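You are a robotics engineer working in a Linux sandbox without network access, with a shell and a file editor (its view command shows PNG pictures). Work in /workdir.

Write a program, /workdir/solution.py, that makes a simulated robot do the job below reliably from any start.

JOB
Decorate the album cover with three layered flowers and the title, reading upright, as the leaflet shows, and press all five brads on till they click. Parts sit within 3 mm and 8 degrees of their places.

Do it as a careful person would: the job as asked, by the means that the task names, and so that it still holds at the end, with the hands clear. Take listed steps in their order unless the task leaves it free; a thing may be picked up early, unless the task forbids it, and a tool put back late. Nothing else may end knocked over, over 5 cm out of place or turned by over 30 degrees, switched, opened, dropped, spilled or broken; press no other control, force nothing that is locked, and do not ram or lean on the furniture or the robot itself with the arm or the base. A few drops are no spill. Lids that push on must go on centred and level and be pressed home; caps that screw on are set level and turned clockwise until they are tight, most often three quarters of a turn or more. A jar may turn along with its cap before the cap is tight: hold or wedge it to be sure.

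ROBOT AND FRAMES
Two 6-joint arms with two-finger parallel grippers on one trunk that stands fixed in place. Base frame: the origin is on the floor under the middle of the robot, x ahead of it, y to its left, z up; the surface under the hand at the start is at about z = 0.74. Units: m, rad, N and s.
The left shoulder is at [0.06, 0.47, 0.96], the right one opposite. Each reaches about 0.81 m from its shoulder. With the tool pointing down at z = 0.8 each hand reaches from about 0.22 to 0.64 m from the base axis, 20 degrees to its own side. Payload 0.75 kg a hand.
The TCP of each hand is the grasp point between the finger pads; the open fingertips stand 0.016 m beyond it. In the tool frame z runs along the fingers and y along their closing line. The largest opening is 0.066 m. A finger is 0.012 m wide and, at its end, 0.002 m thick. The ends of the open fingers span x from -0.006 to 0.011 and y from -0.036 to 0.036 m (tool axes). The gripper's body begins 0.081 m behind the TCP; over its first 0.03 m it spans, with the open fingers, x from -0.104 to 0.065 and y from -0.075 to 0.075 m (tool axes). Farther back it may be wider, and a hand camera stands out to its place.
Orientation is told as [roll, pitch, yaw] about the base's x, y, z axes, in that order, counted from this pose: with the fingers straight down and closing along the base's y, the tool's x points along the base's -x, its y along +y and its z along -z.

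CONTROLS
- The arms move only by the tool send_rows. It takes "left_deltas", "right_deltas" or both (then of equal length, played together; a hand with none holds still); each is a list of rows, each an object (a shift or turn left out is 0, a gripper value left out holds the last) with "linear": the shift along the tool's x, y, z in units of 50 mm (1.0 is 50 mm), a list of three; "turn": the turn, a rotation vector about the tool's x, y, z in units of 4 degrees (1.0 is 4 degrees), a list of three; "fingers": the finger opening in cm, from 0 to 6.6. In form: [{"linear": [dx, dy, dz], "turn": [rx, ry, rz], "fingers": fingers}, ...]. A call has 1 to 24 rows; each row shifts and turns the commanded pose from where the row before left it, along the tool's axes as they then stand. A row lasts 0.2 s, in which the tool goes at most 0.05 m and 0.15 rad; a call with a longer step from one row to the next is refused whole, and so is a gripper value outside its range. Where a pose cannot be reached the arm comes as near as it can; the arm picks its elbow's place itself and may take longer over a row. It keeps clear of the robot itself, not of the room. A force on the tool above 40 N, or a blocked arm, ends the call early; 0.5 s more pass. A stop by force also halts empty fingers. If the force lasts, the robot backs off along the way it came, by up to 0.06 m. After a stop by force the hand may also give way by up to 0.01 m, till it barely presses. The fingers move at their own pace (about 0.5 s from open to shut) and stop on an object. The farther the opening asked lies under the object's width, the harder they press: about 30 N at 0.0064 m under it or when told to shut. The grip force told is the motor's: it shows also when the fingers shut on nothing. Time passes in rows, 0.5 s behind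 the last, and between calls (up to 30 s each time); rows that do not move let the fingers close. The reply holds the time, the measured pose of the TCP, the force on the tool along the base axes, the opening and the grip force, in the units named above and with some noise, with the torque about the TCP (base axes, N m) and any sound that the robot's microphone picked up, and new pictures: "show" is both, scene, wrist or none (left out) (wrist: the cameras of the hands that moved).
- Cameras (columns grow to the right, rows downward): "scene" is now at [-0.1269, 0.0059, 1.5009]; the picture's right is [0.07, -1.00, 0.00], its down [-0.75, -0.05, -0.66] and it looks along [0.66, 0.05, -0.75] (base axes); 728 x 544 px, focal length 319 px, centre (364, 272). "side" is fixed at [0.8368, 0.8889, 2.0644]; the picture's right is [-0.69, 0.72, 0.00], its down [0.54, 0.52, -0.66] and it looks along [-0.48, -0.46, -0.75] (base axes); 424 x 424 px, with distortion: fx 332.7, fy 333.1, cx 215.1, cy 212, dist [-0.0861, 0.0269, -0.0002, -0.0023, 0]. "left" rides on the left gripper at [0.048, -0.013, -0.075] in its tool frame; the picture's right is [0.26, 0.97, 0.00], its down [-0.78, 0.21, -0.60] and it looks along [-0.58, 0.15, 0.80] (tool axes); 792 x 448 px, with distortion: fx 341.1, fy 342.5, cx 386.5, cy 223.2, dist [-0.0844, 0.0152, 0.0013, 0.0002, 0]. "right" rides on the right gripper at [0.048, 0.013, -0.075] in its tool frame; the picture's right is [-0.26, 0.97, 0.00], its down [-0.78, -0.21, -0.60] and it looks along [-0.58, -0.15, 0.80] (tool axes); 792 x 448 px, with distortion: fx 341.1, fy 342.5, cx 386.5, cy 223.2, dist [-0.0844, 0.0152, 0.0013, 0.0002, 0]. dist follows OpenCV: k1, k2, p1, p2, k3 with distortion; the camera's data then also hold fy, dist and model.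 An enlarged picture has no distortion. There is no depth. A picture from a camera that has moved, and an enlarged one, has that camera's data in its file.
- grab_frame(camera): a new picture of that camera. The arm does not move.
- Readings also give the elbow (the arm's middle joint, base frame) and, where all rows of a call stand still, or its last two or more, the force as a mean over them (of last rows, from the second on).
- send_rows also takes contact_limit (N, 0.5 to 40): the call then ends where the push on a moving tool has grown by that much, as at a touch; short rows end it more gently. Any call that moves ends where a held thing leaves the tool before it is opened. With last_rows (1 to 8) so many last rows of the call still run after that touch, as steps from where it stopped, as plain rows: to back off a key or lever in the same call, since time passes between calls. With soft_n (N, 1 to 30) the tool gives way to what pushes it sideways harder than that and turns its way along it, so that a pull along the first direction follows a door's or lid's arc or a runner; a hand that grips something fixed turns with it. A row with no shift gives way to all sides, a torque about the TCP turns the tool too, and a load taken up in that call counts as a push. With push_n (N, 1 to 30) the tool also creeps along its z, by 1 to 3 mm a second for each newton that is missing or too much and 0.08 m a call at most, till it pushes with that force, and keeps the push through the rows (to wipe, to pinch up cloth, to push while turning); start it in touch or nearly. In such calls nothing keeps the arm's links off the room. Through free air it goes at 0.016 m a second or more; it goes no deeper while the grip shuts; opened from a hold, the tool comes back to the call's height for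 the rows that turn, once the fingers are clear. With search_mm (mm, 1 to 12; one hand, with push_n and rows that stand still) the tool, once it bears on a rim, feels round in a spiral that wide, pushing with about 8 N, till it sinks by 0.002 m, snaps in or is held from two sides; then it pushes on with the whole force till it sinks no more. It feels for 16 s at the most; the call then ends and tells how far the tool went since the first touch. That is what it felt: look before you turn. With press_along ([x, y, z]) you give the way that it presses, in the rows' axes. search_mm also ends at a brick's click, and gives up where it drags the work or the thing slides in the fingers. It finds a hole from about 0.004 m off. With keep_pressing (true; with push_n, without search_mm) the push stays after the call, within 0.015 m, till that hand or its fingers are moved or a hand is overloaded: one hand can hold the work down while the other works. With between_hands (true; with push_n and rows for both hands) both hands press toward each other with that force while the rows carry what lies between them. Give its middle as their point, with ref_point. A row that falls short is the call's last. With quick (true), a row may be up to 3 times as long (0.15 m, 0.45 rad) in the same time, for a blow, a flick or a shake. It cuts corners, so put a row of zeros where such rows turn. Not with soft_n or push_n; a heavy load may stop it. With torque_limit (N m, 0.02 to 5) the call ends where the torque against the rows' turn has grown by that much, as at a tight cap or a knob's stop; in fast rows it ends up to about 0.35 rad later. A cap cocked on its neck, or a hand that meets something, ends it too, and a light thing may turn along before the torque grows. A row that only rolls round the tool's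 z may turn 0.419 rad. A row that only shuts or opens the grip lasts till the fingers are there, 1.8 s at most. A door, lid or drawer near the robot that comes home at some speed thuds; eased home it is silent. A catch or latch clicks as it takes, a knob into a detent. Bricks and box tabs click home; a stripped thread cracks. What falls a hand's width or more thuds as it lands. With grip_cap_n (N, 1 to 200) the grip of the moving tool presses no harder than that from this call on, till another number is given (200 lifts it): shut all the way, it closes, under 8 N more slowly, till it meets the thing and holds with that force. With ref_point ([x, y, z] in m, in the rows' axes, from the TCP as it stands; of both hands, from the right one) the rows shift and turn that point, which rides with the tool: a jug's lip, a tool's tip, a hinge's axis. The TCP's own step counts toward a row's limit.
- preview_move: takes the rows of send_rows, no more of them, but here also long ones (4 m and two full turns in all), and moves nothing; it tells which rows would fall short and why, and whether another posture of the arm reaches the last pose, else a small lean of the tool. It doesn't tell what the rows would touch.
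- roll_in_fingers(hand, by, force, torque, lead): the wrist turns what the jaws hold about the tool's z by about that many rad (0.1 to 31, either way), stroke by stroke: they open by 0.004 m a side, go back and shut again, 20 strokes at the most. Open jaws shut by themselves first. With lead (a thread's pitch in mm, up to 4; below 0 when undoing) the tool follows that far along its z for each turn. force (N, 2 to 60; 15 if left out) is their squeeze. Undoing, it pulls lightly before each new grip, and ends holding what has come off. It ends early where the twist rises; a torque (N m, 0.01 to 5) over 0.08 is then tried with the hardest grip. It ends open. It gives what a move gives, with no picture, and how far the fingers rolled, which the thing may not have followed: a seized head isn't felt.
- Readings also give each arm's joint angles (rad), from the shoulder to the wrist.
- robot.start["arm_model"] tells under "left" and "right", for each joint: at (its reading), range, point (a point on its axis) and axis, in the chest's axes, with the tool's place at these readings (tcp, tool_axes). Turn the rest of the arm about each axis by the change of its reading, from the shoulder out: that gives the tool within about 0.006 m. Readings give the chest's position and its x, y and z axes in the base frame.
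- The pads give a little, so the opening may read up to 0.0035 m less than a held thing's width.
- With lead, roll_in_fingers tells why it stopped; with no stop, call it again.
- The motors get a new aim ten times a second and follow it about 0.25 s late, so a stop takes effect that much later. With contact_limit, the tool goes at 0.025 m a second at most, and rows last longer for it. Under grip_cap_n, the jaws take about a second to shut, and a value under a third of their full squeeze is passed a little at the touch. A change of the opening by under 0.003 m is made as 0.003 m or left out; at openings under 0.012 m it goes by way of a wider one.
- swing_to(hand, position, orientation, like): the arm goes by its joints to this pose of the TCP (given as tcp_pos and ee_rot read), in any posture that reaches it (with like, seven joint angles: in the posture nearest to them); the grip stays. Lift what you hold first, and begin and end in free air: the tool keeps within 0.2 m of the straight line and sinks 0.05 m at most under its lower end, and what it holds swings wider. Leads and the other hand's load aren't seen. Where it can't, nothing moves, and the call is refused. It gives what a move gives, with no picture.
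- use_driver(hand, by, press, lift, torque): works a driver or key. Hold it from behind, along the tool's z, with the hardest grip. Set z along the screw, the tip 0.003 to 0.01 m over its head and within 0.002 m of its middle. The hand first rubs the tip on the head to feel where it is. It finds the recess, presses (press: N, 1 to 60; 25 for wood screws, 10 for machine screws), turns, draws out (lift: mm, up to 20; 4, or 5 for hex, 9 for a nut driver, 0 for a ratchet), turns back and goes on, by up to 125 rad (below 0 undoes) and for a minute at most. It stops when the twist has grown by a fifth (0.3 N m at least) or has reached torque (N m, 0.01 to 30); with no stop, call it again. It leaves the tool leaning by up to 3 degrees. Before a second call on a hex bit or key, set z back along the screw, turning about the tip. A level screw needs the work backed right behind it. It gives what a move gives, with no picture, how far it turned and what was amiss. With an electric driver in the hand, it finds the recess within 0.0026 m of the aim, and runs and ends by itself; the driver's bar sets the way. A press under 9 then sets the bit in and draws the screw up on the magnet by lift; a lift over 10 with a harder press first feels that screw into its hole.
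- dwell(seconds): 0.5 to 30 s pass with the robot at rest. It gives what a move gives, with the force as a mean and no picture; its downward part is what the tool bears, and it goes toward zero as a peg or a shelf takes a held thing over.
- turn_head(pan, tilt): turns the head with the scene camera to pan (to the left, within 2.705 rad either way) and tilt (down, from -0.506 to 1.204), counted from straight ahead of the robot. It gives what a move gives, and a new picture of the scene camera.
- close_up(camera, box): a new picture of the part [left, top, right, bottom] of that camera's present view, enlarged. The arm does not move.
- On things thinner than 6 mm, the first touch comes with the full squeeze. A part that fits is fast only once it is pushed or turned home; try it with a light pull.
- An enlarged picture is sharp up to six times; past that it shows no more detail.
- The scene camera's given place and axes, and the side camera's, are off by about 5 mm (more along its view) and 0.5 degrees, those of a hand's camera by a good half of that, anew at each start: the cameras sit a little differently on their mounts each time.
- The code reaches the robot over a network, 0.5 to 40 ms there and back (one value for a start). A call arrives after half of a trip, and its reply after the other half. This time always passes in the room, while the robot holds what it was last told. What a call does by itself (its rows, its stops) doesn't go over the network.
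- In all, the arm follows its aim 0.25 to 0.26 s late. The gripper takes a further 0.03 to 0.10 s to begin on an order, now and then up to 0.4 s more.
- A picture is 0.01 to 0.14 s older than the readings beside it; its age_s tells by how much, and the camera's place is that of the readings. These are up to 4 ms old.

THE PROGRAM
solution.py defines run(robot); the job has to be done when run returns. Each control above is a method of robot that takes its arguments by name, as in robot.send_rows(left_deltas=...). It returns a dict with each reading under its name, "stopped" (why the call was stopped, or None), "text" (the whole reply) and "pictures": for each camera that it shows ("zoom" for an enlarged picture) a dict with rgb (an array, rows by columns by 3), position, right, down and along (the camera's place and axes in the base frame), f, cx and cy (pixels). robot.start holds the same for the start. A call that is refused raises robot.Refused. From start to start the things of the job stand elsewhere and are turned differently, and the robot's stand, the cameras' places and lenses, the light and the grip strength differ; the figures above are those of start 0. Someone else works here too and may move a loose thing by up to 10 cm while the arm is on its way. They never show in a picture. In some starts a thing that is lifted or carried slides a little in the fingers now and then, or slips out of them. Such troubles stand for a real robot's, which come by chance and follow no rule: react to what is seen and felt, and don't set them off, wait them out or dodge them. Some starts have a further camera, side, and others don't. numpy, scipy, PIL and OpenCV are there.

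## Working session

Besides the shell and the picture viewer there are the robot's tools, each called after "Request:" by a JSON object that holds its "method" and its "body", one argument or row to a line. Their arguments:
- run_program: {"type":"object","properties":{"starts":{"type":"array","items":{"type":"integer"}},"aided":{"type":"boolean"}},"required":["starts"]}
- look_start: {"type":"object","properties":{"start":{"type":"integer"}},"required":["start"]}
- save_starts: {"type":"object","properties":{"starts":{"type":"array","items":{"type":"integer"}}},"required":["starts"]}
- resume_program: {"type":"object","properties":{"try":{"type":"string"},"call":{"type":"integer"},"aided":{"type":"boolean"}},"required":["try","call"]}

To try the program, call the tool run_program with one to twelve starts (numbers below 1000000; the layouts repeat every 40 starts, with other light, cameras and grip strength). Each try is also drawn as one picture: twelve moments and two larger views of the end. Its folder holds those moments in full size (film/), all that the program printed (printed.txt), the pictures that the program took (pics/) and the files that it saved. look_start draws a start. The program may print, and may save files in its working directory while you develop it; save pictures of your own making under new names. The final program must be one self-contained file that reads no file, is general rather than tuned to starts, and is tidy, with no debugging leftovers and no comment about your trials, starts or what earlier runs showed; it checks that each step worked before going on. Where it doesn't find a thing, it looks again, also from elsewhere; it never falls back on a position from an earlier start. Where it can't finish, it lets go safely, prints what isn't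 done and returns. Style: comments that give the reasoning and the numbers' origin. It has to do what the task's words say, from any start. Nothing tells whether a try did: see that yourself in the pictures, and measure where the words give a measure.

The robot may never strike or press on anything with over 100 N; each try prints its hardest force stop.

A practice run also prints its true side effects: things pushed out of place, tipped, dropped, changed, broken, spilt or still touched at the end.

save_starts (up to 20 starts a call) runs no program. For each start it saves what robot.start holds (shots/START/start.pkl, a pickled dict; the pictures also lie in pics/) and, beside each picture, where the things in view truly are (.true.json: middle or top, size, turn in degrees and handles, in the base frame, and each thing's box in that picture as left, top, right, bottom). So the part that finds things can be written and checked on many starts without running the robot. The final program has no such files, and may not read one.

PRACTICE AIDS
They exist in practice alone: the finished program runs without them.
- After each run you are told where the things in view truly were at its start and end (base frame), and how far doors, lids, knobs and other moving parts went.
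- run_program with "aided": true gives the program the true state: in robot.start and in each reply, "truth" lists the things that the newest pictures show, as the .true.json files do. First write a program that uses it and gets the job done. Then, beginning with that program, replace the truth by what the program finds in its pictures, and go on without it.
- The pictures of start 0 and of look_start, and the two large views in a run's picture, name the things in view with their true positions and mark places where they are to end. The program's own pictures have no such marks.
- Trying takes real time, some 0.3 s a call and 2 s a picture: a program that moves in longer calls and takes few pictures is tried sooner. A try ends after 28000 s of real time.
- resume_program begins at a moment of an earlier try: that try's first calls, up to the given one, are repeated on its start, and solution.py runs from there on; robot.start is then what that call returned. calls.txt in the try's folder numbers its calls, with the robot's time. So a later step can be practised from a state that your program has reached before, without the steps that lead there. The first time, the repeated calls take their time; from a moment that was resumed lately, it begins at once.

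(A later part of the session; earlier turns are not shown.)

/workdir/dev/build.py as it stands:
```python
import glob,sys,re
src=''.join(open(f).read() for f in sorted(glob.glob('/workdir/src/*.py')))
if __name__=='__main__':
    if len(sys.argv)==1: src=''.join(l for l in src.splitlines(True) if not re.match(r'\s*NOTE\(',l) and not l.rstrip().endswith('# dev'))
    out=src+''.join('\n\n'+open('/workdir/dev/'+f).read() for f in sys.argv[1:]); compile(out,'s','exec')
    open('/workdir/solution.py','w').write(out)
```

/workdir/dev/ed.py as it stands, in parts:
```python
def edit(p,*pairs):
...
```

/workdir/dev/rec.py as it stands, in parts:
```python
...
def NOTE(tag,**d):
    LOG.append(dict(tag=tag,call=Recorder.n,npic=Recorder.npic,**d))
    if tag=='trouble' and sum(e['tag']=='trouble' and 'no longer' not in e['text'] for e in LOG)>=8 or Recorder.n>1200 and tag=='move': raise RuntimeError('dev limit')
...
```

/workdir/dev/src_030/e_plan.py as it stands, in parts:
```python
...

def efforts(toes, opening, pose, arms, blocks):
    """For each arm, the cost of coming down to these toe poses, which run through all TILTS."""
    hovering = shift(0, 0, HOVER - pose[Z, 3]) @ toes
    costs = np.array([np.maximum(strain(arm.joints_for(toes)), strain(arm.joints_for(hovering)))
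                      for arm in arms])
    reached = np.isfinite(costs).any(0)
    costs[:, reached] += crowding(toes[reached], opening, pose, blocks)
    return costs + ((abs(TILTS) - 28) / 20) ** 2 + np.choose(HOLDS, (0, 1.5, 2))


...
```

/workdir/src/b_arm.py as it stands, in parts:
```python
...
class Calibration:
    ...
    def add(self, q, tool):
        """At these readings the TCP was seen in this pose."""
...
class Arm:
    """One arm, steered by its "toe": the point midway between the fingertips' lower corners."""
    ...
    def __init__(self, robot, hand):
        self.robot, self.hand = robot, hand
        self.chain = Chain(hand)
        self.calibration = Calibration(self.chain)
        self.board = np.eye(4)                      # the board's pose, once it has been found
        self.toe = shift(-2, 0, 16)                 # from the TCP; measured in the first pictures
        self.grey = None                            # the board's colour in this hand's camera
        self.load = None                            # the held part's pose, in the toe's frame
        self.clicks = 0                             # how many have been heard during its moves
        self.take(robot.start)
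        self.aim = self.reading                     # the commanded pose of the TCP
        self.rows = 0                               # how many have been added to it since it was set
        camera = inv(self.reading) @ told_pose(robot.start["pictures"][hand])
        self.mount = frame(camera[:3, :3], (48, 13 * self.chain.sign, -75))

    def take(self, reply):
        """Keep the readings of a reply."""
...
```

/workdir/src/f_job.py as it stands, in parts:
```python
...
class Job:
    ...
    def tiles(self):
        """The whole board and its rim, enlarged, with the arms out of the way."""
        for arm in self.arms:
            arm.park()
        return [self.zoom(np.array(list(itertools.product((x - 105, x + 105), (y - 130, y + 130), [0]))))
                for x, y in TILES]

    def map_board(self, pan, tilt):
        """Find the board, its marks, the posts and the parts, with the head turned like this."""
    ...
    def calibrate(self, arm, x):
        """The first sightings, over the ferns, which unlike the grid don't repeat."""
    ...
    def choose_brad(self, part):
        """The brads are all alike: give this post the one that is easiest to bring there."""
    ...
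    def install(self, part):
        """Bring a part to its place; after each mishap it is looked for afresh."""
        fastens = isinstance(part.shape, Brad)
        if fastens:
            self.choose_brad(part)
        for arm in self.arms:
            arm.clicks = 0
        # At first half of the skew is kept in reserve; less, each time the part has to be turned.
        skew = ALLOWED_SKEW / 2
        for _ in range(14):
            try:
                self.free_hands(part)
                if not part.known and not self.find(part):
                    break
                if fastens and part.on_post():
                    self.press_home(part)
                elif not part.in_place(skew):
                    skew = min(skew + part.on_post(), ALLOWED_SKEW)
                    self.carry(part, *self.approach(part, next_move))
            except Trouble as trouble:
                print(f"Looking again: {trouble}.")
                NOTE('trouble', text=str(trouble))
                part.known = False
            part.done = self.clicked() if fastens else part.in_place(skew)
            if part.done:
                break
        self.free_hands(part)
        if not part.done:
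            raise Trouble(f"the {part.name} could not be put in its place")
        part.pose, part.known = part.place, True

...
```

```bash
cd /workdir/dev; python - <<'E'
from ed import edit
edit('b_arm.py',("""        self.take(robot.start)
""","""        self.mishaps = []                           # its poses when something went wrong with this part
        self.take(robot.start)
"""))
edit('e_plan.py',
("""def efforts(toes""","""def reluctance(toes, mishaps):
    \"\"\"The cost of holding the hand just as it was held when a step failed at that spot.\"\"\"
    cost = np.zeros(toes.shape[:-2])
    for pose in mishaps:
        same_spot = norm((toes - pose)[..., :2, 3], axis=-1) < 20
        cost += 4 * same_spot * np.exp(-((toes - pose)[..., :3, :3] ** 2).sum((-1, -2)) / 0.2)   # 18 degrees
    return cost


def efforts(toes"""),
("""                      for arm in arms])
    reached""","""                      + reluctance(toes, arm.mishaps) for arm in arms])
    reached"""))
edit('f_job.py',
("""        if fastens:
            self.choose_brad(part)
        for arm in self.arms:
            arm.clicks = 0
""","""        for arm in self.arms:
            arm.clicks, arm.mishaps = 0, []
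        if fastens:
            self.choose_brad(part)
"""),
("""                NOTE('trouble', text=str(trouble))
                part.known = False
""","""                NOTE('trouble', text=str(trouble))
                part.known = False
                for arm in self.arms:
                    arm.mishaps.append(arm.pose)
"""))
E
cat x8.py; cat dr.py
```

```text
_thread=Job.thread
def thread(self,arm,part):
    if part.name not in self.dropped:
        self.dropped.add(part.name); a=self.rng.uniform(0,6.28); d=self.rng.uniform(4,part.shape.radius+6 if part.shape.radius<30 else 25)
        goal=shift(d*np.cos(a),d*np.sin(a),0)@arm.pose
        arm.line(goal); arm.line(shift(*self.rng.normal(0,4,2),0)@goal,step=2,fingers=arm.width+8); arm.send([arm.aim]*3,fingers=0)
        raise Trouble('dropped, no longer held')
    _thread(self,arm,part)
Job.thread=thread
def work(self):
    self.map_board(0,0.9)
    for arm in reversed(self.arms): self.calibrate(arm,-10)
    self.rng=np.random.default_rng(int(abs(self.board[0,3])*1000)); self.dropped=set()
    for part in self.parts[:12]:
        try: self.install(part)
        except Trouble as e: print('FAILED',e)
Job.work=work
from env import *
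for r in runs(*map(int,sys.argv[1:3])):
    B=true_board(r.start); out=[]
    for d in r['trouble']:
        if 'left the tool' in d['text'] or 'dropped' in d['text']:
            name=[m['name'] for m in r['move'] if m['call']<d['call']][-1]
            nxt=[m for m in r.log if m['tag']=='found' and m['call']>d['call'] and m['name']==name]
            if not nxt: out.append(f"{d['call']} {name} NOTFOUND"); continue
            m=nxt[0]; ts=[t for t in r.truth(m['pic']) or [] if name.split()[0] in t['name'] and 'centre' in t]
            t=min(ts,key=lambda t:norm((np.array(t['centre'])*1000-B-m['pose'][:3,3])[:2])); p=np.array(t['centre'])*1000-B
            e=norm(p-m['pose'][:3,3]); n=sum(x['name']==name and x['call']>d['call'] for x in r['gripped'])
            out.append(f"{d['call']} {name[0]}{name.split()[1][0] if ' ' in name else ''} z{p[2]:.0f} t{t.get('tilt',0)}"+(f"/{m['lean']:.0f}" if abs(m['lean']-t.get('tilt',0))>4 else '')+(f' e{e:.0f}' if e>2 else '')+(f" +{m['call']-d['call']}" if m['call']-d['call']>8 else '')+(f' g{n}' if n!=1 else ''))
    print(r.dir[14:],*out,sep=' | ')
```

```bash
cd /workdir/dev; cat > x9.py <<'E'

class Drop: left=None; rng=None; done=set()
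_pick=Job.pick
def pick(self,arm,part,grip):
    Drop.left=None
    _pick(self,arm,part,grip)
    if part.name not in Drop.done and (Drop.rng.random()<.6 or 'rosette' not in part.name): Drop.left=int(Drop.rng.integers(5,22 if 'rosette' not in part.name else 28))
    Drop.done.add(part.name)
Job.pick=pick
_call=Arm.call
def call(self,control,**kw):
    key=self.hand+'_deltas'
    if Drop.left is not None and key in kw and self.load is not None:
        rows=kw[key]
        if Drop.left<len(rows):
            rows=[dict(r) for r in rows[:Drop.left+2]]; rows[Drop.left]['fingers']=min(6.6,self.width/10+.6); Drop.left=None
            _call(self,control,**{key:rows}); _call(self,control,**{key:[{'fingers':0}]})
            return 'dropped, no longer held'
        Drop.left-=len(rows)
    return _call(self,control,**kw)
Arm.call=call
_print=print
def print(*a):
    if 'dropped' not in str(a[0]): _print(*a)
def work(self):
    self.map_board(0,0.9)
    for arm in reversed(self.arms): self.calibrate(arm,-10)
    Drop.rng=np.random.default_rng(int(abs(self.board[0,3])*1000))
    for part in self.parts:
        try: self.install(part)
        except Trouble as e: print('FAILED',e)
Job.work=work
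E
cd ..; python dev/build.py x9.py rec.py
```

```text
(no output)
```

Request:
{"method": "run_program", "body": {
  "starts": [360,361,362,363,365,366,369,372,374,376,379,390],
  "aided": true
}}

```text
start 360: the program ran to its end; ended at 957 s after 563 calls; force stops 0; side effects: none; picture: runs/032_start360/film.png
truly, at the start (base frame, m): large paper rosette middle [0.545, 0.295, 0.772], turned -90.0 degrees; large paper rosette middle [0.365, 0.295, 0.772], turned -90.0 degrees; large paper rosette middle [0.455, 0.295, 0.772], turned -90.0 degrees; medium paper rosette middle [0.365, 0.205, 0.772], turned -90.0 degrees; medium paper rosette middle [0.455, 0.205, 0.772], turned -90.0 degrees; medium paper rosette middle [0.545, 0.205, 0.772], turned -90.0 degrees; small paper rosette middle [0.455, -0.22, 0.772], turned -90.0 degrees; small paper rosette middle [0.545, -0.22, 0.772], turned -90.0 degrees; small paper rosette middle [0.365, -0.22, 0.772], turned -90.0 degrees; title plate middle [0.35, 0.03, 0.77], turned -90.0 degrees; copper brad middle [0.448, -0.151, 0.763], turned 9.0 degrees; copper brad middle [0.649, -0.185, 0.745], turned 51.0 degrees; copper brad middle [0.323, -0.156, 0.763], turned -159.0 degrees; copper brad middle [0.392, -0.179, 0.763], turned 116.0 degrees; copper brad middle [0.577, -0.156, 0.763], turned -54.0 degrees; cover project board middle [0.465, 0.03, 0.757], turned -90.0 degrees
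truly, at the end (base frame, m): large paper rosette middle [0.45, 0.089, 0.763], turned -89.0 degrees; large paper rosette middle [0.554, 0.075, 0.763], turned -91.0 degrees; large paper rosette middle [0.56, -0.024, 0.763], turned -91.0 degrees; medium paper rosette middle [0.45, 0.088, 0.768], turned -92.0 degrees; medium paper rosette middle [0.555, 0.075, 0.768], turned -90.0 degrees; medium paper rosette middle [0.56, -0.025, 0.768], turned -91.0 degrees; small paper rosette middle [0.45, 0.088, 0.772], turned -91.0 degrees; small paper rosette middle [0.555, 0.075, 0.772], turned -90.0 degrees; small paper rosette middle [0.56, -0.025, 0.772], turned -89.0 degrees; title plate middle [0.455, -0.015, 0.763], turned -89.0 degrees; copper brad middle [0.448, -0.151, 0.763], turned 9.0 degrees; copper brad middle [0.649, -0.185, 0.745], turned 51.0 degrees; copper brad middle [0.555, 0.075, 0.78], turned -71.0 degrees; copper brad middle [0.392, -0.179, 0.763], turned 116.0 degrees; copper brad middle [0.602, -0.022, 0.768], turned -89.0 degrees; fern album cover middle [0.505, 0.03, 0.769], turned -90.0 degrees
Looking again: no hand gets at the brad 2.
Looking again: no hand gets at the brad 2.
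Looking again: no hand gets at the brad 2.
Looking again: no hand gets at the brad 2.
Looking again: no hand gets at the brad 2.
Looking again: no hand gets at the brad 2.
Looking again: no hand gets at the brad 2.
Looking again: no hand gets at the brad 2.
ine 1754, in install
    NOTE('trouble', text=str(trouble))
    ~~~~^^^^^^^^^^^^^^^^^^^^^^^^^^^^^^
  File "solution.py", line 1858, in NOTE
    if tag=='trouble' and sum(e['tag']=='trouble' and 'no longer' not in e['text'] for e in LOG)>=8 or Recorder.n>1200 and tag=='move': raise RuntimeError('dev limit')
                                                                                                                                        ^^^^^^^^^^^^^^^^^^^^^^^^^^^^^^^
RuntimeError: dev limit

real 2197 cpu 237 {'swing_to': [25, 75], 'turn_head+pic': [1, 3], 'close_up+pic': [12, 12], 'send_rows': [416, 1115], 'send_rows+pic': [109, 331]}

start 361: the program ran to its end; ended at 2027 s after 1004 calls; force stops 0; side effects: none; picture: runs/032_start361/film.png
truly, at the start (base frame, m): large paper rosette middle [0.545, 0.245, 0.772], turned -90.0 degrees; large paper rosette middle [0.365, 0.245, 0.772], turned -90.0 degrees; large paper rosette middle [0.455, 0.245, 0.772], turned -90.0 degrees; medium paper rosette middle [0.365, 0.155, 0.772], turned -90.0 degrees; medium paper rosette middle [0.455, 0.155, 0.772], turned -90.0 degrees; medium paper rosette middle [0.545, 0.155, 0.772], turned -90.0 degrees; small paper rosette middle [0.455, -0.27, 0.772], turned -90.0 degrees; small paper rosette middle [0.545, -0.27, 0.772], turned -90.0 degrees; small paper rosette middle [0.365, -0.27, 0.772], turned -90.0 degrees; title plate middle [0.35, -0.02, 0.77], turned -90.0 degrees;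 copper brad middle [0.401, -0.182, 0.763], turned 8.0 degrees; copper brad middle [0.592, -0.284, 0.763], turned -34.0 degrees; copper brad middle [0.319, -0.119, 0.763], turned 26.0 degrees; copper brad middle [0.566, -0.246, 0.763], turned 0.0 degrees; copper brad middle [0.377, -0.105, 0.763], turned -166.0 degrees; cover project board middle [0.465, -0.02, 0.757], turned -90.0 degrees
truly, at the end (base frame, m): large paper rosette middle [0.449, 0.038, 0.763], turned -86.0 degrees; large paper rosette middle [0.555, 0.025, 0.763], turned -89.0 degrees; large paper rosette middle [0.56, -0.075, 0.763], turned -91.0 degrees; medium paper rosette middle [0.449, 0.038, 0.768], turned -87.0 degrees; medium paper rosette middle [0.555, 0.025, 0.768], turned -89.0 degrees; medium paper rosette middle [0.559, -0.075, 0.768], turned -90.0 degrees; small paper rosette middle [0.483, -0.312, 0.771], turned -136.0 degrees; small paper rosette middle [0.554, 0.025, 0.772], turned -89.0 degrees; small paper rosette middle [0.559, -0.075, 0.772], turned -80.0 degrees; title plate middle [0.454, -0.065, 0.763], turned -90.0 degrees; copper brad middle [0.455, -0.028, 0.77], turned 14.0 degrees; copper brad middle [0.555, 0.025, 0.78], turned -21.0 degrees; copper brad middle [0.455, -0.102, 0.77], turned 17.0 degrees; copper brad middle [0.45, 0.038, 0.78], turned -138.0 degrees; cloth middle [0.674, 0.483, 0.746], its own corners [[0.536, 0.585, 0.743], [0.535, 0.378, 0.745], [0.825, 0.403, 0.741], [0.812, 0.541, 0.741]], 59% lying open
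Looking again: the small teal rosette is no longer where it was seen.
Looking again: the small teal rosette is no longer where it was seen.
Looking again: the small teal rosette is no longer where it was seen.
Looking again: the small teal rosette is no longer where it was seen.
Looking again: the small teal rosette is no longer where it was seen.
Looking again: the small teal rosette is no longer where it was seen.
Looking again: the small teal rosette is no longer where it was seen.
Looking again: the small teal rosette is no longer where it was seen.
Looking again: the small teal rosette is no longer where it was seen.
Looking again: the small teal rosette is no longer where it was seen.
Looking again: the small teal rosette is no longer where it was seen.
Looking again: the small teal rosette is no longer where it was seen.
Looking again: the small teal rosette is no longer where it was seen.
FAILED the small teal rosette could not be put in its place
real 4408 cpu 857 {'swing_to': [44, 123], 'turn_head+pic': [1, 3], 'close_up+pic': [96, 90], 'send_rows': [687, 2197], 'send_rows+pic': [176, 502]}

start 362: the program ran to its end; ended at 1227 s after 739 calls; force stops 0; side effects: none; picture: runs/032_start362/film.png
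truly, at the start (base frame, m): large paper rosette middle [0.545, 0.345, 0.772], turned -90.0 degrees; large paper rosette middle [0.365, 0.345, 0.772], turned -90.0 degrees; large paper rosette middle [0.455, 0.345, 0.772], turned -90.0 degrees; medium paper rosette middle [0.365, 0.255, 0.772], turned -90.0 degrees; medium paper rosette middle [0.455, 0.255, 0.772], turned -90.0 degrees; medium paper rosette middle [0.545, 0.255, 0.772], turned -90.0 degrees; small paper rosette middle [0.455, -0.17, 0.772], turned -90.0 degrees; small paper rosette middle [0.545, -0.17, 0.772], turned -90.0 degrees; small paper rosette middle [0.365, -0.17, 0.772], turned -90.0 degrees; title plate middle [0.35, 0.08, 0.77], turned -90.0 degrees; copper brad middle [0.547, -0.047, 0.763], turned -80.0 degrees; copper brad middle [0.312, -0.231, 0.763], turned 83.0 degrees; copper brad middle [0.626, -0.153, 0.763], turned -109.0 degrees; copper brad middle [0.357, -0.059, 0.763], turned 81.0 degrees; copper brad middle [0.494, -0.106, 0.763], turned -19.0 degrees; cover project board middle [0.465, 0.08, 0.757], turned -90.0 degrees
truly, at the end (base frame, m): large paper rosette middle [0.45, 0.138, 0.763], turned -90.0 degrees; large paper rosette middle [0.555, 0.125, 0.763], turned -90.0 degrees; large paper rosette middle [0.56, 0.026, 0.763], turned -91.0 degrees; medium paper rosette middle [0.449, 0.138, 0.768], turned -90.0 degrees; medium paper rosette middle [0.554, 0.125, 0.768], turned -92.0 degrees; medium paper rosette middle [0.56, 0.025, 0.768], turned -91.0 degrees; small paper rosette middle [0.449, 0.138, 0.772], turned -90.0 degrees; small paper rosette middle [0.554, 0.126, 0.772], turned -92.0 degrees; small paper rosette middle [0.56, 0.025, 0.772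], turned -89.0 degrees; title plate middle [0.455, 0.035, 0.763], turned -90.0 degrees; copper brad middle [0.45, 0.138, 0.78], turned 101.0 degrees; copper brad middle [0.56, 0.025, 0.78], turned -8.0 degrees; copper brad middle [0.455, -0.002, 0.77], turned -107.0 degrees; copper brad middle [0.455, 0.072, 0.77], turned 27.0 degrees; cloth middle [0.674, 0.583, 0.746], its own corners [[0.536, 0.685, 0.743], [0.535, 0.478, 0.745], [0.825, 0.503, 0.741], [0.812, 0.641, 0.741]], 59% lying open; cover project board middle [0.465, 0.08, 0.757], turned -90.0 degrees
real 2984 cpu 391 {'swing_to': [33, 89], 'turn_head+pic': [1, 3], 'close_up+pic': [36, 43], 'send_rows': [531, 1452], 'send_rows+pic': [138, 428]}

start 363: the program ran to its end; ended at 1250 s after 746 calls; force stops 0; side effects: none; picture: runs/032_start363/film.png
truly, at the start (base frame, m): large paper rosette middle [0.595, 0.195, 0.772], turned -90.0 degrees; large paper rosette middle [0.415, 0.195, 0.772], turned -90.0 degrees; large paper rosette middle [0.505, 0.195, 0.772], turned -90.0 degrees; medium paper rosette middle [0.415, 0.105, 0.772], turned -90.0 degrees; medium paper rosette middle [0.505, 0.105, 0.772], turned -90.0 degrees; medium paper rosette middle [0.595, 0.105, 0.772], turned -90.0 degrees; small paper rosette middle [0.505, -0.32, 0.772], turned -90.0 degrees; small paper rosette middle [0.595, -0.32, 0.772], turned -90.0 degrees; small paper rosette middle [0.415, -0.32, 0.772], turned -90.0 degrees; title plate middle [0.4, -0.07, 0.77], turned -90.0 degrees; copper brad middle [0.547, -0.277, 0.763], turned -24.0 degrees; copper brad middle [0.371, -0.166, 0.763], turned 97.0 degrees; copper brad middle [0.379, -0.346, 0.763], turned -171.0 degrees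; copper brad middle [0.638, -0.373, 0.763], turned -135.0 degrees; copper brad middle [0.38, -0.303, 0.763], turned 7.0 degrees; cover project board middle [0.515, -0.07, 0.757], turned -90.0 degrees
truly, at the end (base frame, m): large paper rosette middle [0.5, -0.012, 0.763], turned -88.0 degrees; large paper rosette middle [0.605, -0.025, 0.763], turned -90.0 degrees; large paper rosette middle [0.609, -0.126, 0.763], turned -90.0 degrees; medium paper rosette middle [0.499, -0.012, 0.768], turned -87.0 degrees; medium paper rosette middle [0.605, -0.025, 0.768], turned -89.0 degrees; medium paper rosette middle [0.61, -0.125, 0.768], turned -90.0 degrees; small paper rosette middle [0.499, -0.012, 0.772], turned -88.0 degrees; small paper rosette middle [0.605, -0.025, 0.772], turned -89.0 degrees; small paper rosette middle [0.61, -0.125, 0.772], turned -90.0 degrees; title plate middle [0.504, -0.116, 0.763], turned -90.0 degrees; copper brad middle [0.61, -0.125, 0.78], turned -35.0 degrees; copper brad middle [0.5, -0.012, 0.78], turned 153.0 degrees; copper brad middle [0.505, -0.152, 0.77], turned -119.0 degrees; copper brad middle [0.605, -0.025, 0.78], turned -153.0 degrees; copper brad middle [0.505, -0.078, 0.77], turned 66.0 degrees; cloth middle [0.724, 0.433, 0.746], its own corners [[0.586, 0.536, 0.743], [0.585, 0.328, 0.745], [0.875, 0.353, 0.741], [0.861, 0.492, 0.741]], 59% lying open
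real 2933 cpu 334 {'swing_to': [32, 95], 'turn_head+pic': [1, 3], 'close_up+pic': [36, 40], 'send_rows': [547, 1542], 'send_rows+pic': [130, 382]}

start 365: the program ran to its end; ended at 1335 s after 794 calls; force stops 0; side effects: none; picture: runs/032_start365/film.png
truly, at the start (base frame, m): large paper rosette middle [0.595, 0.245, 0.772], turned -90.0 degrees; large paper rosette middle [0.415, 0.245, 0.772], turned -90.0 degrees; large paper rosette middle [0.505, 0.245, 0.772], turned -90.0 degrees; medium paper rosette middle [0.415, 0.155, 0.772], turned -90.0 degrees; medium paper rosette middle [0.505, 0.155, 0.772], turned -90.0 degrees; medium paper rosette middle [0.595, 0.155, 0.772], turned -90.0 degrees; small paper rosette middle [0.505, -0.27, 0.772], turned -90.0 degrees; small paper rosette middle [0.595, -0.27, 0.772], turned -90.0 degrees; small paper rosette middle [0.415, -0.27, 0.772], turned -90.0 degrees; title plate middle [0.4, -0.02, 0.77], turned -90.0 degrees; copper brad middle [0.42, -0.109, 0.763], turned -69.0 degrees; copper brad middle [0.366, -0.133, 0.763], turned -159.0 degrees; copper brad middle [0.49, -0.156, 0.763], turned 36.0 degrees; copper brad middle [0.647, -0.306, 0.763], turned 4.0 degrees; copper brad middle [0.641, -0.206, 0.763], turned -135.0 degrees; cover project board middle [0.515, -0.02, 0.757], turned -90.0 degrees
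truly, at the end (base frame, m): large paper rosette middle [0.5, 0.038, 0.763], turned -94.0 degrees; large paper rosette middle [0.605, 0.024, 0.763], turned -90.0 degrees; large paper rosette middle [0.609, -0.075, 0.763], turned -92.0 degrees; medium paper rosette middle [0.5, 0.038, 0.768], turned -94.0 degrees; medium paper rosette middle [0.605, 0.025, 0.768], turned -90.0 degrees; medium paper rosette middle [0.609, -0.075, 0.768], turned -92.0 degrees; small paper rosette middle [0.5, 0.038, 0.772], turned -91.0 degrees; small paper rosette middle [0.605, 0.024, 0.772], turned -90.0 degrees; small paper rosette middle [0.609, -0.075, 0.772], turned -88.0 degrees; title plate middle [0.505, -0.065, 0.763], turned -90.0 degrees; copper brad middle [0.499, 0.038, 0.78], turned 6.0 degrees; copper brad middle [0.604, 0.025, 0.78], turned -144.0 degrees; copper brad middle [0.505, -0.102, 0.77], turned 22.0 degrees; copper brad middle [0.505, -0.028, 0.77], turned 46.0 degrees; cloth middle [0.724, 0.483, 0.746], its own corners [[0.586, 0.586, 0.743], [0.585, 0.378, 0.745], [0.875, 0.403, 0.741], [0.861, 0.542, 0.741]], 59% lying open
real 3186 cpu 371 {'swing_to': [31, 96], 'turn_head+pic': [1, 4], 'close_up+pic': [36, 43], 'send_rows': [585, 1671], 'send_rows+pic': [141, 422]}

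start 366: the program ran to its end; ended at 1194 s after 734 calls; force stops 0; side effects: none; picture: runs/032_start366/film.png
truly, at the start (base frame, m): large paper rosette middle [0.595, 0.345, 0.772], turned -90.0 degrees; large paper rosette middle [0.415, 0.345, 0.772], turned -90.0 degrees; large paper rosette middle [0.505, 0.345, 0.772], turned -90.0 degrees; medium paper rosette middle [0.415, 0.255, 0.772], turned -90.0 degrees; medium paper rosette middle [0.505, 0.255, 0.772], turned -90.0 degrees; medium paper rosette middle [0.595, 0.255, 0.772], turned -90.0 degrees; small paper rosette middle [0.505, -0.17, 0.772], turned -90.0 degrees; small paper rosette middle [0.595, -0.17, 0.772], turned -90.0 degrees; small paper rosette middle [0.415, -0.17, 0.772], turned -90.0 degrees; title plate middle [0.4, 0.08, 0.77], turned -90.0 degrees; copper brad middle [0.37, -0.073, 0.763], turned -85.0 degrees; copper brad middle [0.421, -0.022, 0.763], turned 170.0 degrees; copper brad middle [0.383, -0.234, 0.763], turned 54.0 degrees; copper brad middle [0.653, -0.197, 0.763], turned 158.0 degrees; copper brad middle [0.476, -0.142, 0.763], turned -102.0 degrees; cover project board middle [0.515, 0.08, 0.757], turned -90.0 degrees
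truly, at the end (base frame, m): large paper rosette middle [0.501, 0.138, 0.763], turned -90.0 degrees; large paper rosette middle [0.605, 0.126, 0.763], turned -89.0 degrees; large paper rosette middle [0.611, 0.025, 0.763], turned -90.0 degrees; medium paper rosette middle [0.5, 0.139, 0.768], turned -92.0 degrees; medium paper rosette middle [0.605, 0.125, 0.768], turned -89.0 degrees; medium paper rosette middle [0.611, 0.025, 0.768], turned -90.0 degrees; small paper rosette middle [0.501, 0.139, 0.772], turned -93.0 degrees; small paper rosette middle [0.605, 0.125, 0.772], turned -89.0 degrees; title plate middle [0.505, 0.036, 0.763], turned -90.0 degrees; copper brad middle [0.5, 0.138, 0.78], turned 147.0 degrees; copper brad middle [0.505, 0.072, 0.77], turned 116.0 degrees; copper brad middle [0.605, 0.125, 0.78], turned 179.0 degrees; copper brad middle [0.505, -0.002, 0.77], turned -67.0 degrees
real 2946 cpu 443 {'swing_to': [32, 82], 'turn_head+pic': [1, 3], 'close_up+pic': [48, 53], 'send_rows': [525, 1397], 'send_rows+pic': [128, 386]}

start 369: the program ran to its end; ended at 980 s after 629 calls; force stops 0; side effects: none; picture: runs/032_start369/film.png
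truly, at the start (base frame, m): large paper rosette middle [0.495, 0.295, 0.772], turned -90.0 degrees; large paper rosette middle [0.315, 0.295, 0.772], turned -90.0 degrees; large paper rosette middle [0.405, 0.295, 0.772], turned -90.0 degrees; medium paper rosette middle [0.315, 0.205, 0.772], turned -90.0 degrees; medium paper rosette middle [0.405, 0.205, 0.772], turned -90.0 degrees; medium paper rosette middle [0.495, 0.205, 0.772], turned -90.0 degrees; small paper rosette middle [0.405, -0.22, 0.772], turned -90.0 degrees; small paper rosette middle [0.495, -0.22, 0.772], turned -90.0 degrees; small paper rosette middle [0.315, -0.22, 0.772], turned -90.0 degrees; title plate middle [0.3, 0.03, 0.77], turned -90.0 degrees; copper brad middle [0.386, -0.139, 0.763], turned -98.0 degrees; copper brad middle [0.308, -0.185, 0.763], turned -56.0 degrees; copper brad middle [0.36, -0.189, 0.763], turned -163.0 degrees; copper brad middle [0.282, -0.217, 0.763], turned -117.0 degrees; copper brad middle [0.407, -0.104, 0.763], turned 106.0 degrees; cover project board middle [0.415, 0.03, 0.757], turned -90.0 degrees
truly, at the end (base frame, m): large paper rosette middle [0.399, 0.088, 0.763], turned -93.0 degrees; large paper rosette middle [0.504, 0.076, 0.763], turned -89.0 degrees; large paper rosette middle [0.509, -0.025, 0.763], turned -90.0 degrees; medium paper rosette middle [0.399, 0.089, 0.768], turned -88.0 degrees; medium paper rosette middle [0.504, 0.075, 0.768], turned -87.0 degrees; medium paper rosette middle [0.509, -0.025, 0.768], turned -90.0 degrees; small paper rosette middle [0.399, 0.089, 0.772], turned -106.0 degrees; small paper rosette middle [0.505, 0.075, 0.772], turned -90.0 degrees; small paper rosette middle [0.509, -0.025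, 0.772], turned -87.0 degrees; title plate middle [0.404, -0.015, 0.763], turned -90.0 degrees; copper brad middle [0.51, -0.025, 0.78], turned -78.0 degrees; copper brad middle [0.405, 0.022, 0.77], turned -8.0 degrees; copper brad middle [0.4, 0.088, 0.78], turned 136.0 degrees; copper brad middle [0.405, -0.052, 0.77], turned 73.0 degrees; copper brad middle [0.505, 0.075, 0.78], turned 140.0 degrees; cloth middle [0.624, 0.533, 0.746], its own corners [[0.486, 0.635, 0.743], [0.485, 0.428, 0.745], [0.775, 0.453, 0.741], [0.762, 0.591, 0.741]], 59% lying open
real 2313 cpu 194 {'swing_to': [25, 67], 'turn_head+pic': [1, 3], 'close_up+pic': [18, 21], 'send_rows': [467, 1251], 'send_rows+pic': [118, 375]}

start 372: the program ran to its end; ended at 1384 s after 672 calls; force stops 0; side effects: none; picture: runs/032_start372/film.png
truly, at the start (base frame, m): large paper rosette middle [0.545, 0.195, 0.772], turned -90.0 degrees; large paper rosette middle [0.365, 0.195, 0.772], turned -90.0 degrees; large paper rosette middle [0.455, 0.195, 0.772], turned -90.0 degrees; medium paper rosette middle [0.365, 0.105, 0.772], turned -90.0 degrees; medium paper rosette middle [0.455, 0.105, 0.772], turned -90.0 degrees; medium paper rosette middle [0.545, 0.105, 0.772], turned -90.0 degrees; small paper rosette middle [0.455, -0.32, 0.772], turned -90.0 degrees; small paper rosette middle [0.545, -0.32, 0.772], turned -90.0 degrees; small paper rosette middle [0.365, -0.32, 0.772], turned -90.0 degrees; title plate middle [0.35, -0.07, 0.77], turned -90.0 degrees; copper brad middle [0.368, -0.18, 0.763], turned -158.0 degrees; copper brad middle [0.581, -0.215, 0.763], turned 20.0 degrees; copper brad middle [0.302, -0.278, 0.763], turned 166.0 degrees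; copper brad middle [0.439, -0.216, 0.763], turned -32.0 degrees; copper brad middle [0.597, -0.261, 0.763], turned -39.0 degrees; cover project board middle [0.465, -0.07, 0.757], turned -90.0 degrees
truly, at the end (base frame, m): large paper rosette middle [0.45, -0.012, 0.763], turned -89.0 degrees; large paper rosette middle [0.368, 0.142, 0.76], turned -71.0 degrees; large paper rosette middle [0.56, -0.124, 0.763], turned -89.0 degrees; medium paper rosette middle [0.451, -0.012, 0.768], turned 65.0 degrees; medium paper rosette middle [0.556, -0.025, 0.763], turned -90.0 degrees; medium paper rosette middle [0.56, -0.124, 0.768], turned -69.0 degrees; small paper rosette middle [0.45, -0.011, 0.772], turned -90.0 degrees; small paper rosette middle [0.555, -0.025, 0.768], turned -90.0 degrees; small paper rosette middle [0.561, -0.124, 0.772], turned -88.0 degrees; title plate middle [0.456, -0.115, 0.763], turned -90.0 degrees; copper brad middle [0.368, -0.18, 0.763], turned -158.0 degrees; copper brad middle [0.592, -0.017, 0.768], turned 87.0 degrees; copper brad middle [0.302, -0.278, 0.763], turned 166.0 degrees; copper brad middle [0.439, -0.216, 0.763], turned -32.0 degrees; copper brad middle [0.597, -0.261, 0.763], turned -39.0 degrees; fern album cover middle [0.505, -0.07, 0.769], turned -90.0 degrees
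FAILED the large yellow rosette could not be put in its place
Looking again: the fingers have missed the medium orange rosette.
Looking again: the fingers have missed the small white rosette.
Looking again: no hand gets at the brad 1.
Looking again: no hand gets at the brad 1.
Looking again: no hand gets at the brad 1.
Looking again: no hand gets at the brad 1.
Looking again: no hand gets at the brad 1.
Looking again: no hand gets at the brad 1.
ine 1754, in install
    NOTE('trouble', text=str(trouble))
    ~~~~^^^^^^^^^^^^^^^^^^^^^^^^^^^^^^
  File "solution.py", line 1858, in NOTE
    if tag=='trouble' and sum(e['tag']=='trouble' and 'no longer' not in e['text'] for e in LOG)>=8 or Recorder.n>1200 and tag=='move': raise RuntimeError('dev limit')
                                                                                                                                        ^^^^^^^^^^^^^^^^^^^^^^^^^^^^^^^
RuntimeError: dev limit

real 3134 cpu 612 {'swing_to': [35, 105], 'turn_head+pic': [1, 3], 'close_up+pic': [42, 43], 'send_rows': [464, 1380], 'send_rows+pic': [130, 393]}

start 374: the program ran to its end; ended at 1377 s after 788 calls; force stops 0; side effects: none; picture: runs/032_start374/film.png
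truly, at the start (base frame, m): large paper rosette middle [0.495, 0.145, 0.772], turned -90.0 degrees; large paper rosette middle [0.315, 0.145, 0.772], turned -90.0 degrees; large paper rosette middle [0.405, 0.145, 0.772], turned -90.0 degrees; medium paper rosette middle [0.315, 0.055, 0.772], turned -90.0 degrees; medium paper rosette middle [0.405, 0.055, 0.772], turned -90.0 degrees; medium paper rosette middle [0.495, 0.055, 0.772], turned -90.0 degrees; small paper rosette middle [0.405, -0.37, 0.772], turned -90.0 degrees; small paper rosette middle [0.495, -0.37, 0.772], turned -90.0 degrees; small paper rosette middle [0.315, -0.37, 0.772], turned -90.0 degrees; title plate middle [0.3, -0.12, 0.77], turned -90.0 degrees; copper brad middle [0.416, -0.251, 0.763], turned 83.0 degrees; copper brad middle [0.316, -0.333, 0.763], turned 94.0 degrees; copper brad middle [0.578, -0.329, 0.763], turned -90.0 degrees; copper brad middle [0.497, -0.327, 0.763], turned 72.0 degrees; copper brad middle [0.506, -0.25, 0.763], turned -80.0 degrees; cover project board middle [0.415, -0.12, 0.757], turned -90.0 degrees
truly, at the end (base frame, m): large paper rosette middle [0.399, -0.063, 0.763], turned -90.0 degrees; large paper rosette middle [0.504, -0.075, 0.763], turned -90.0 degrees; large paper rosette middle [0.51, -0.175, 0.763], turned -90.0 degrees; medium paper rosette middle [0.399, -0.063, 0.768], turned -94.0 degrees; medium paper rosette middle [0.504, -0.075, 0.768], turned -89.0 degrees; medium paper rosette middle [0.509, -0.176, 0.768], turned -91.0 degrees; small paper rosette middle [0.399, -0.062, 0.772], turned -87.0 degrees; small paper rosette middle [0.505, -0.075, 0.772], turned -97.0 degrees; small paper rosette middle [0.509, -0.175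, 0.772], turned -86.0 degrees; title plate middle [0.405, -0.165, 0.763], turned -90.0 degrees; copper brad middle [0.404, -0.202, 0.77], turned -142.0 degrees; copper brad middle [0.4, -0.062, 0.78], turned 138.0 degrees; copper brad middle [0.505, -0.075, 0.78], turned -74.0 degrees; copper brad middle [0.404, -0.128, 0.77], turned 48.0 degrees; copper brad middle [0.509, -0.175, 0.78], turned -78.0 degrees; cloth middle [0.624, 0.383, 0.746], its own corners [[0.486, 0.485, 0.743], [0.485, 0.278, 0.745], [0.775, 0.303, 0.741], [0.762, 0.441, 0.741]], 59% lying open
Looking again: the brad 3 is no longer where it was seen.
real 3220 cpu 418 {'swing_to': [35, 113], 'turn_head+pic': [1, 3], 'close_up+pic': [42, 46], 'send_rows': [580, 1647], 'send_rows+pic': [130, 396]}

start 376: the program ran to its end; ended at 1820 s after 929 calls; force stops 0; side effects: none; picture: runs/032_start376/film.png
truly, at the start (base frame, m): large paper rosette middle [0.495, 0.195, 0.772], turned -90.0 degrees; large paper rosette middle [0.315, 0.195, 0.772], turned -90.0 degrees; large paper rosette middle [0.405, 0.195, 0.772], turned -90.0 degrees; medium paper rosette middle [0.315, 0.105, 0.772], turned -90.0 degrees; medium paper rosette middle [0.405, 0.105, 0.772], turned -90.0 degrees; medium paper rosette middle [0.495, 0.105, 0.772], turned -90.0 degrees; small paper rosette middle [0.405, -0.32, 0.772], turned -90.0 degrees; small paper rosette middle [0.495, -0.32, 0.772], turned -90.0 degrees; small paper rosette middle [0.315, -0.32, 0.772], turned -90.0 degrees; title plate middle [0.3, -0.07, 0.77], turned -90.0 degrees; copper brad middle [0.408, -0.293, 0.763], turned -172.0 degrees; copper brad middle [0.53, -0.2, 0.763], turned -117.0 degrees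; copper brad middle [0.46, -0.274, 0.763], turned 92.0 degrees; copper brad middle [0.354, -0.284, 0.763], turned 179.0 degrees; cover project board middle [0.415, -0.07, 0.757], turned -90.0 degrees; fern album cover middle [0.455, -0.07, 0.769], turned -90.0 degrees
truly, at the end (base frame, m): large paper rosette middle [0.4, -0.013, 0.763], turned -90.0 degrees; large paper rosette middle [0.505, -0.025, 0.763], turned -89.0 degrees; large paper rosette middle [0.361, 0.105, 0.76], turned -76.0 degrees; medium paper rosette middle [0.4, -0.012, 0.768], turned -90.0 degrees; medium paper rosette middle [0.505, -0.026, 0.768], turned -90.0 degrees; medium paper rosette middle [0.509, -0.126, 0.763], turned -89.0 degrees; small paper rosette middle [0.4, -0.013, 0.772], turned -92.0 degrees; small paper rosette middle [0.505, -0.026, 0.772], turned -90.0 degrees; small paper rosette middle [0.51, -0.126, 0.768], turned -89.0 degrees; title plate middle [0.404, -0.115, 0.763], turned -89.0 degrees; copper brad middle [0.505, -0.025, 0.78], turned -109.0 degrees; copper brad middle [0.51, -0.125, 0.78], turned 120.0 degrees; copper brad middle [0.392, -0.124, 0.77], turned 68.0 degrees; copper brad middle [0.405, -0.078, 0.77], turned 174.0 degrees; cloth middle [0.624, 0.433, 0.746], its own corners [[0.486, 0.535, 0.743], [0.485, 0.328, 0.745], [0.775, 0.353, 0.741], [0.761, 0.492, 0.741]], 59% lying open; cover project board middle [0.415, -0.07, 0.757], turned -90.0 degrees
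FAILED the large red rosette could not be put in its place
Looking again: the small yellow rosette is no longer where it was seen.
Looking again: the small yellow rosette is no longer where it was seen.
Looking again: the brad 5 is no longer where it was seen.
Looking again: the brad 5 is no longer where it was seen.
Looking again: the brad 5 is no longer where it was seen.
Looking again: the brad 5 is no longer where it was seen.
Looking again: the brad 5 is no longer where it was seen.
Looking again: the brad 5 is no longer where it was seen.
Looking again: the brad 5 is no longer where it was seen.
Looking again: the brad 5 is no longer where it was seen.
Looking again: the brad 5 is no longer where it was seen.
Looking again: the brad 5 is no longer where it was seen.
Looking again: the brad 5 is no longer where it was seen.
Looking again: the brad 5 is no longer where it was seen.
Looking again: the brad 5 is no longer where it was seen.
FAILED the brad 5 could not be put in its place
real 3615 cpu 540 {'swing_to': [52, 175], 'turn_head+pic': [1, 2], 'close_up+pic': [108, 99], 'send_rows': [603, 1804], 'send_rows+pic': [165, 447]}

start 379: the program ran to its end; ended at 1389 s after 790 calls; force stops 0; side effects: none; picture: runs/032_start379/film.png
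truly, at the start (base frame, m): large paper rosette middle [0.495, 0.245, 0.772], turned -90.0 degrees; large paper rosette middle [0.315, 0.245, 0.772], turned -90.0 degrees; large paper rosette middle [0.405, 0.245, 0.772], turned -90.0 degrees; medium paper rosette middle [0.315, 0.155, 0.772], turned -90.0 degrees; medium paper rosette middle [0.405, 0.155, 0.772], turned -90.0 degrees; medium paper rosette middle [0.495, 0.155, 0.772], turned -90.0 degrees; small paper rosette middle [0.405, -0.27, 0.772], turned -90.0 degrees; small paper rosette middle [0.495, -0.27, 0.772], turned -90.0 degrees; small paper rosette middle [0.315, -0.27, 0.772], turned -90.0 degrees; title plate middle [0.3, -0.02, 0.77], turned -90.0 degrees; copper brad middle [0.376, -0.162, 0.763], turned 44.0 degrees; copper brad middle [0.286, -0.169, 0.763], turned -79.0 degrees; copper brad middle [0.444, -0.16, 0.763], turned -48.0 degrees; copper brad middle [0.287, -0.283, 0.763], turned -9.0 degrees; copper brad middle [0.292, -0.211, 0.763], turned 60.0 degrees; fern album cover middle [0.455, -0.02, 0.769], turned -90.0 degrees
truly, at the end (base frame, m): large paper rosette middle [0.4, 0.038, 0.763], turned -89.0 degrees; large paper rosette middle [0.505, 0.025, 0.763], turned -91.0 degrees; large paper rosette middle [0.51, -0.075, 0.763], turned -90.0 degrees; medium paper rosette middle [0.4, 0.037, 0.768], turned -89.0 degrees; medium paper rosette middle [0.505, 0.025, 0.768], turned -89.0 degrees; medium paper rosette middle [0.51, -0.076, 0.768], turned -94.0 degrees; small paper rosette middle [0.4, 0.038, 0.772], turned -89.0 degrees; small paper rosette middle [0.504, 0.025, 0.772], turned -86.0 degrees; small paper rosette middle [0.51, -0.075, 0.772], turned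 -87.0 degrees; title plate middle [0.405, -0.066, 0.763], turned -90.0 degrees; copper brad middle [0.51, -0.076, 0.78], turned -165.0 degrees; copper brad middle [0.4, 0.037, 0.78], turned -141.0 degrees; copper brad middle [0.505, 0.024, 0.78], turned -34.0 degrees; copper brad middle [0.405, -0.103, 0.77], turned -17.0 degrees; copper brad middle [0.405, -0.029, 0.77], turned 109.0 degrees; cloth middle [0.624, 0.483, 0.746], its own corners [[0.486, 0.585, 0.743], [0.485, 0.378, 0.745], [0.775, 0.403, 0.741], [0.762, 0.541, 0.741]], 59% lying open
real 3186 cpu 396 {'swing_to': [38, 105], 'turn_head+pic': [1, 3], 'close_up+pic': [36, 37], 'send_rows': [575, 1612], 'send_rows+pic': [140, 417]}

start 390: the program ran to its end; ended at 1598 s after 927 calls; force stops 0; side effects: none; picture: runs/032_start390/film.png
truly, at the start (base frame, m): large paper rosette middle [0.595, 0.145, 0.772], turned -90.0 degrees; large paper rosette middle [0.415, 0.145, 0.772], turned -90.0 degrees; large paper rosette middle [0.505, 0.145, 0.772], turned -90.0 degrees; medium paper rosette middle [0.415, 0.055, 0.772], turned -90.0 degrees; medium paper rosette middle [0.505, 0.055, 0.772], turned -90.0 degrees; medium paper rosette middle [0.595, 0.055, 0.772], turned -90.0 degrees; small paper rosette middle [0.505, -0.37, 0.772], turned -90.0 degrees; small paper rosette middle [0.595, -0.37, 0.772], turned -90.0 degrees; small paper rosette middle [0.415, -0.37, 0.772], turned -90.0 degrees; title plate middle [0.4, -0.12, 0.77], turned -90.0 degrees; copper brad middle [0.416, -0.332, 0.763], turned 100.0 degrees; copper brad middle [0.643, -0.37, 0.763], turned -92.0 degrees; copper brad middle [0.549, -0.327, 0.763], turned -89.0 degrees; copper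 brad middle [0.67, -0.281, 0.763], turned -179.0 degrees; cover project board middle [0.515, -0.12, 0.757], turned -90.0 degrees; fern album cover middle [0.555, -0.12, 0.769], turned -90.0 degrees
truly, at the end (base frame, m): large paper rosette middle [0.5, -0.062, 0.763], turned -90.0 degrees; large paper rosette middle [0.605, -0.075, 0.763], turned -90.0 degrees; large paper rosette middle [0.61, -0.175, 0.763], turned -91.0 degrees; medium paper rosette middle [0.5, -0.063, 0.768], turned -90.0 degrees; medium paper rosette middle [0.605, -0.076, 0.768], turned -95.0 degrees; medium paper rosette middle [0.61, -0.175, 0.768], turned -90.0 degrees; small paper rosette middle [0.5, -0.063, 0.772], turned -90.0 degrees; title plate middle [0.504, -0.165, 0.763], turned -90.0 degrees; copper brad middle [0.504, -0.203, 0.77], turned 118.0 degrees; copper brad middle [0.499, -0.063, 0.78], turned -125.0 degrees; copper brad middle [0.504, -0.129, 0.77], turned 75.0 degrees; cover project board middle [0.515, -0.12, 0.757], turned -90.0 degrees; fern album cover middle [0.554, -0.121, 0.769], turned -90.0 degrees
Looking again: no hand gets at the large white rosette.
Looking again: the left arm did not get through (stopped in row 4 (left hand): the held thing left the tool; the commanded pose is now the measured one).
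Looking again: the medium pink rosette is no longer where it was seen.
real 3555 cpu 444 {'swing_to': [38, 109], 'turn_head+pic': [1, 3], 'close_up+pic': [48, 47], 'send_rows': [679, 1873], 'send_rows+pic': [161, 472]}
```

```bash
cd /workdir; ls; ls dev src; wc -l src/*; ls runs | tail -30
```

```text
dev
pics
runs
shots
solution.py
src
start0
view
dev:
an1.py
an10.py
an11.py
an12.py
an13.py
an2.py
an3.py
an4.py
an5.py
an6.py
an7.py
an8.py
an9.py
bh.py
build.py
chk.py
cv.py
dr.py
ed.py
env.py
final_031.py
heads.pkl
iv.py
iv2.py
lag.npy
lib0.py
map0.pkl
moves.pkl
ortho.py
p2.py
plot.py
pr.py
rec.py
show.py
sk.py
sl.py
src_017
src_020
src_022
src_024
src_025
src_027
src_029
src_030
summ.py
summ2.py
sw.py
t1.py
t10.py
t11.py
t12.py
t13.py
t14.py
t2.py
t3.py
t30.py
t31.py
t32.py
t33.py
t34.py
t35.py
t36.py
t37.py
t38.py
t4.py
t40.py
t41.py
t5.py
t6.py
t7.py
t8.py
t9.py
tile.py
tl.py
tlf
tr.py
vis0.py
x1.py
x2.py
x3.py
x4.py
x5.py
x6.py
x7.py
x8.py
x9.py
yw.py
yz.py

src:
a_geometry.py
b_arm.py
c_view.py
d_parts.py
e_plan.py
f_job.py
  111 src/a_geometry.py
  319 src/b_arm.py
  192 src/c_view.py
  434 src/d_parts.py
  234 src/e_plan.py
  527 src/f_job.py
 1817 total
030_start341
030_start345
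030_start348
030_start353
030_start355
030_start358
031_start400
031_start401
031_start402
031_start403
031_start404
031_start405
031_start406
031_start407
031_start408
031_start409
031_start410
031_start411
032_start360
032_start361
032_start362
032_start363
032_start365
032_start366
032_start369
032_start372
032_start374
032_start376
032_start379
032_start390
```

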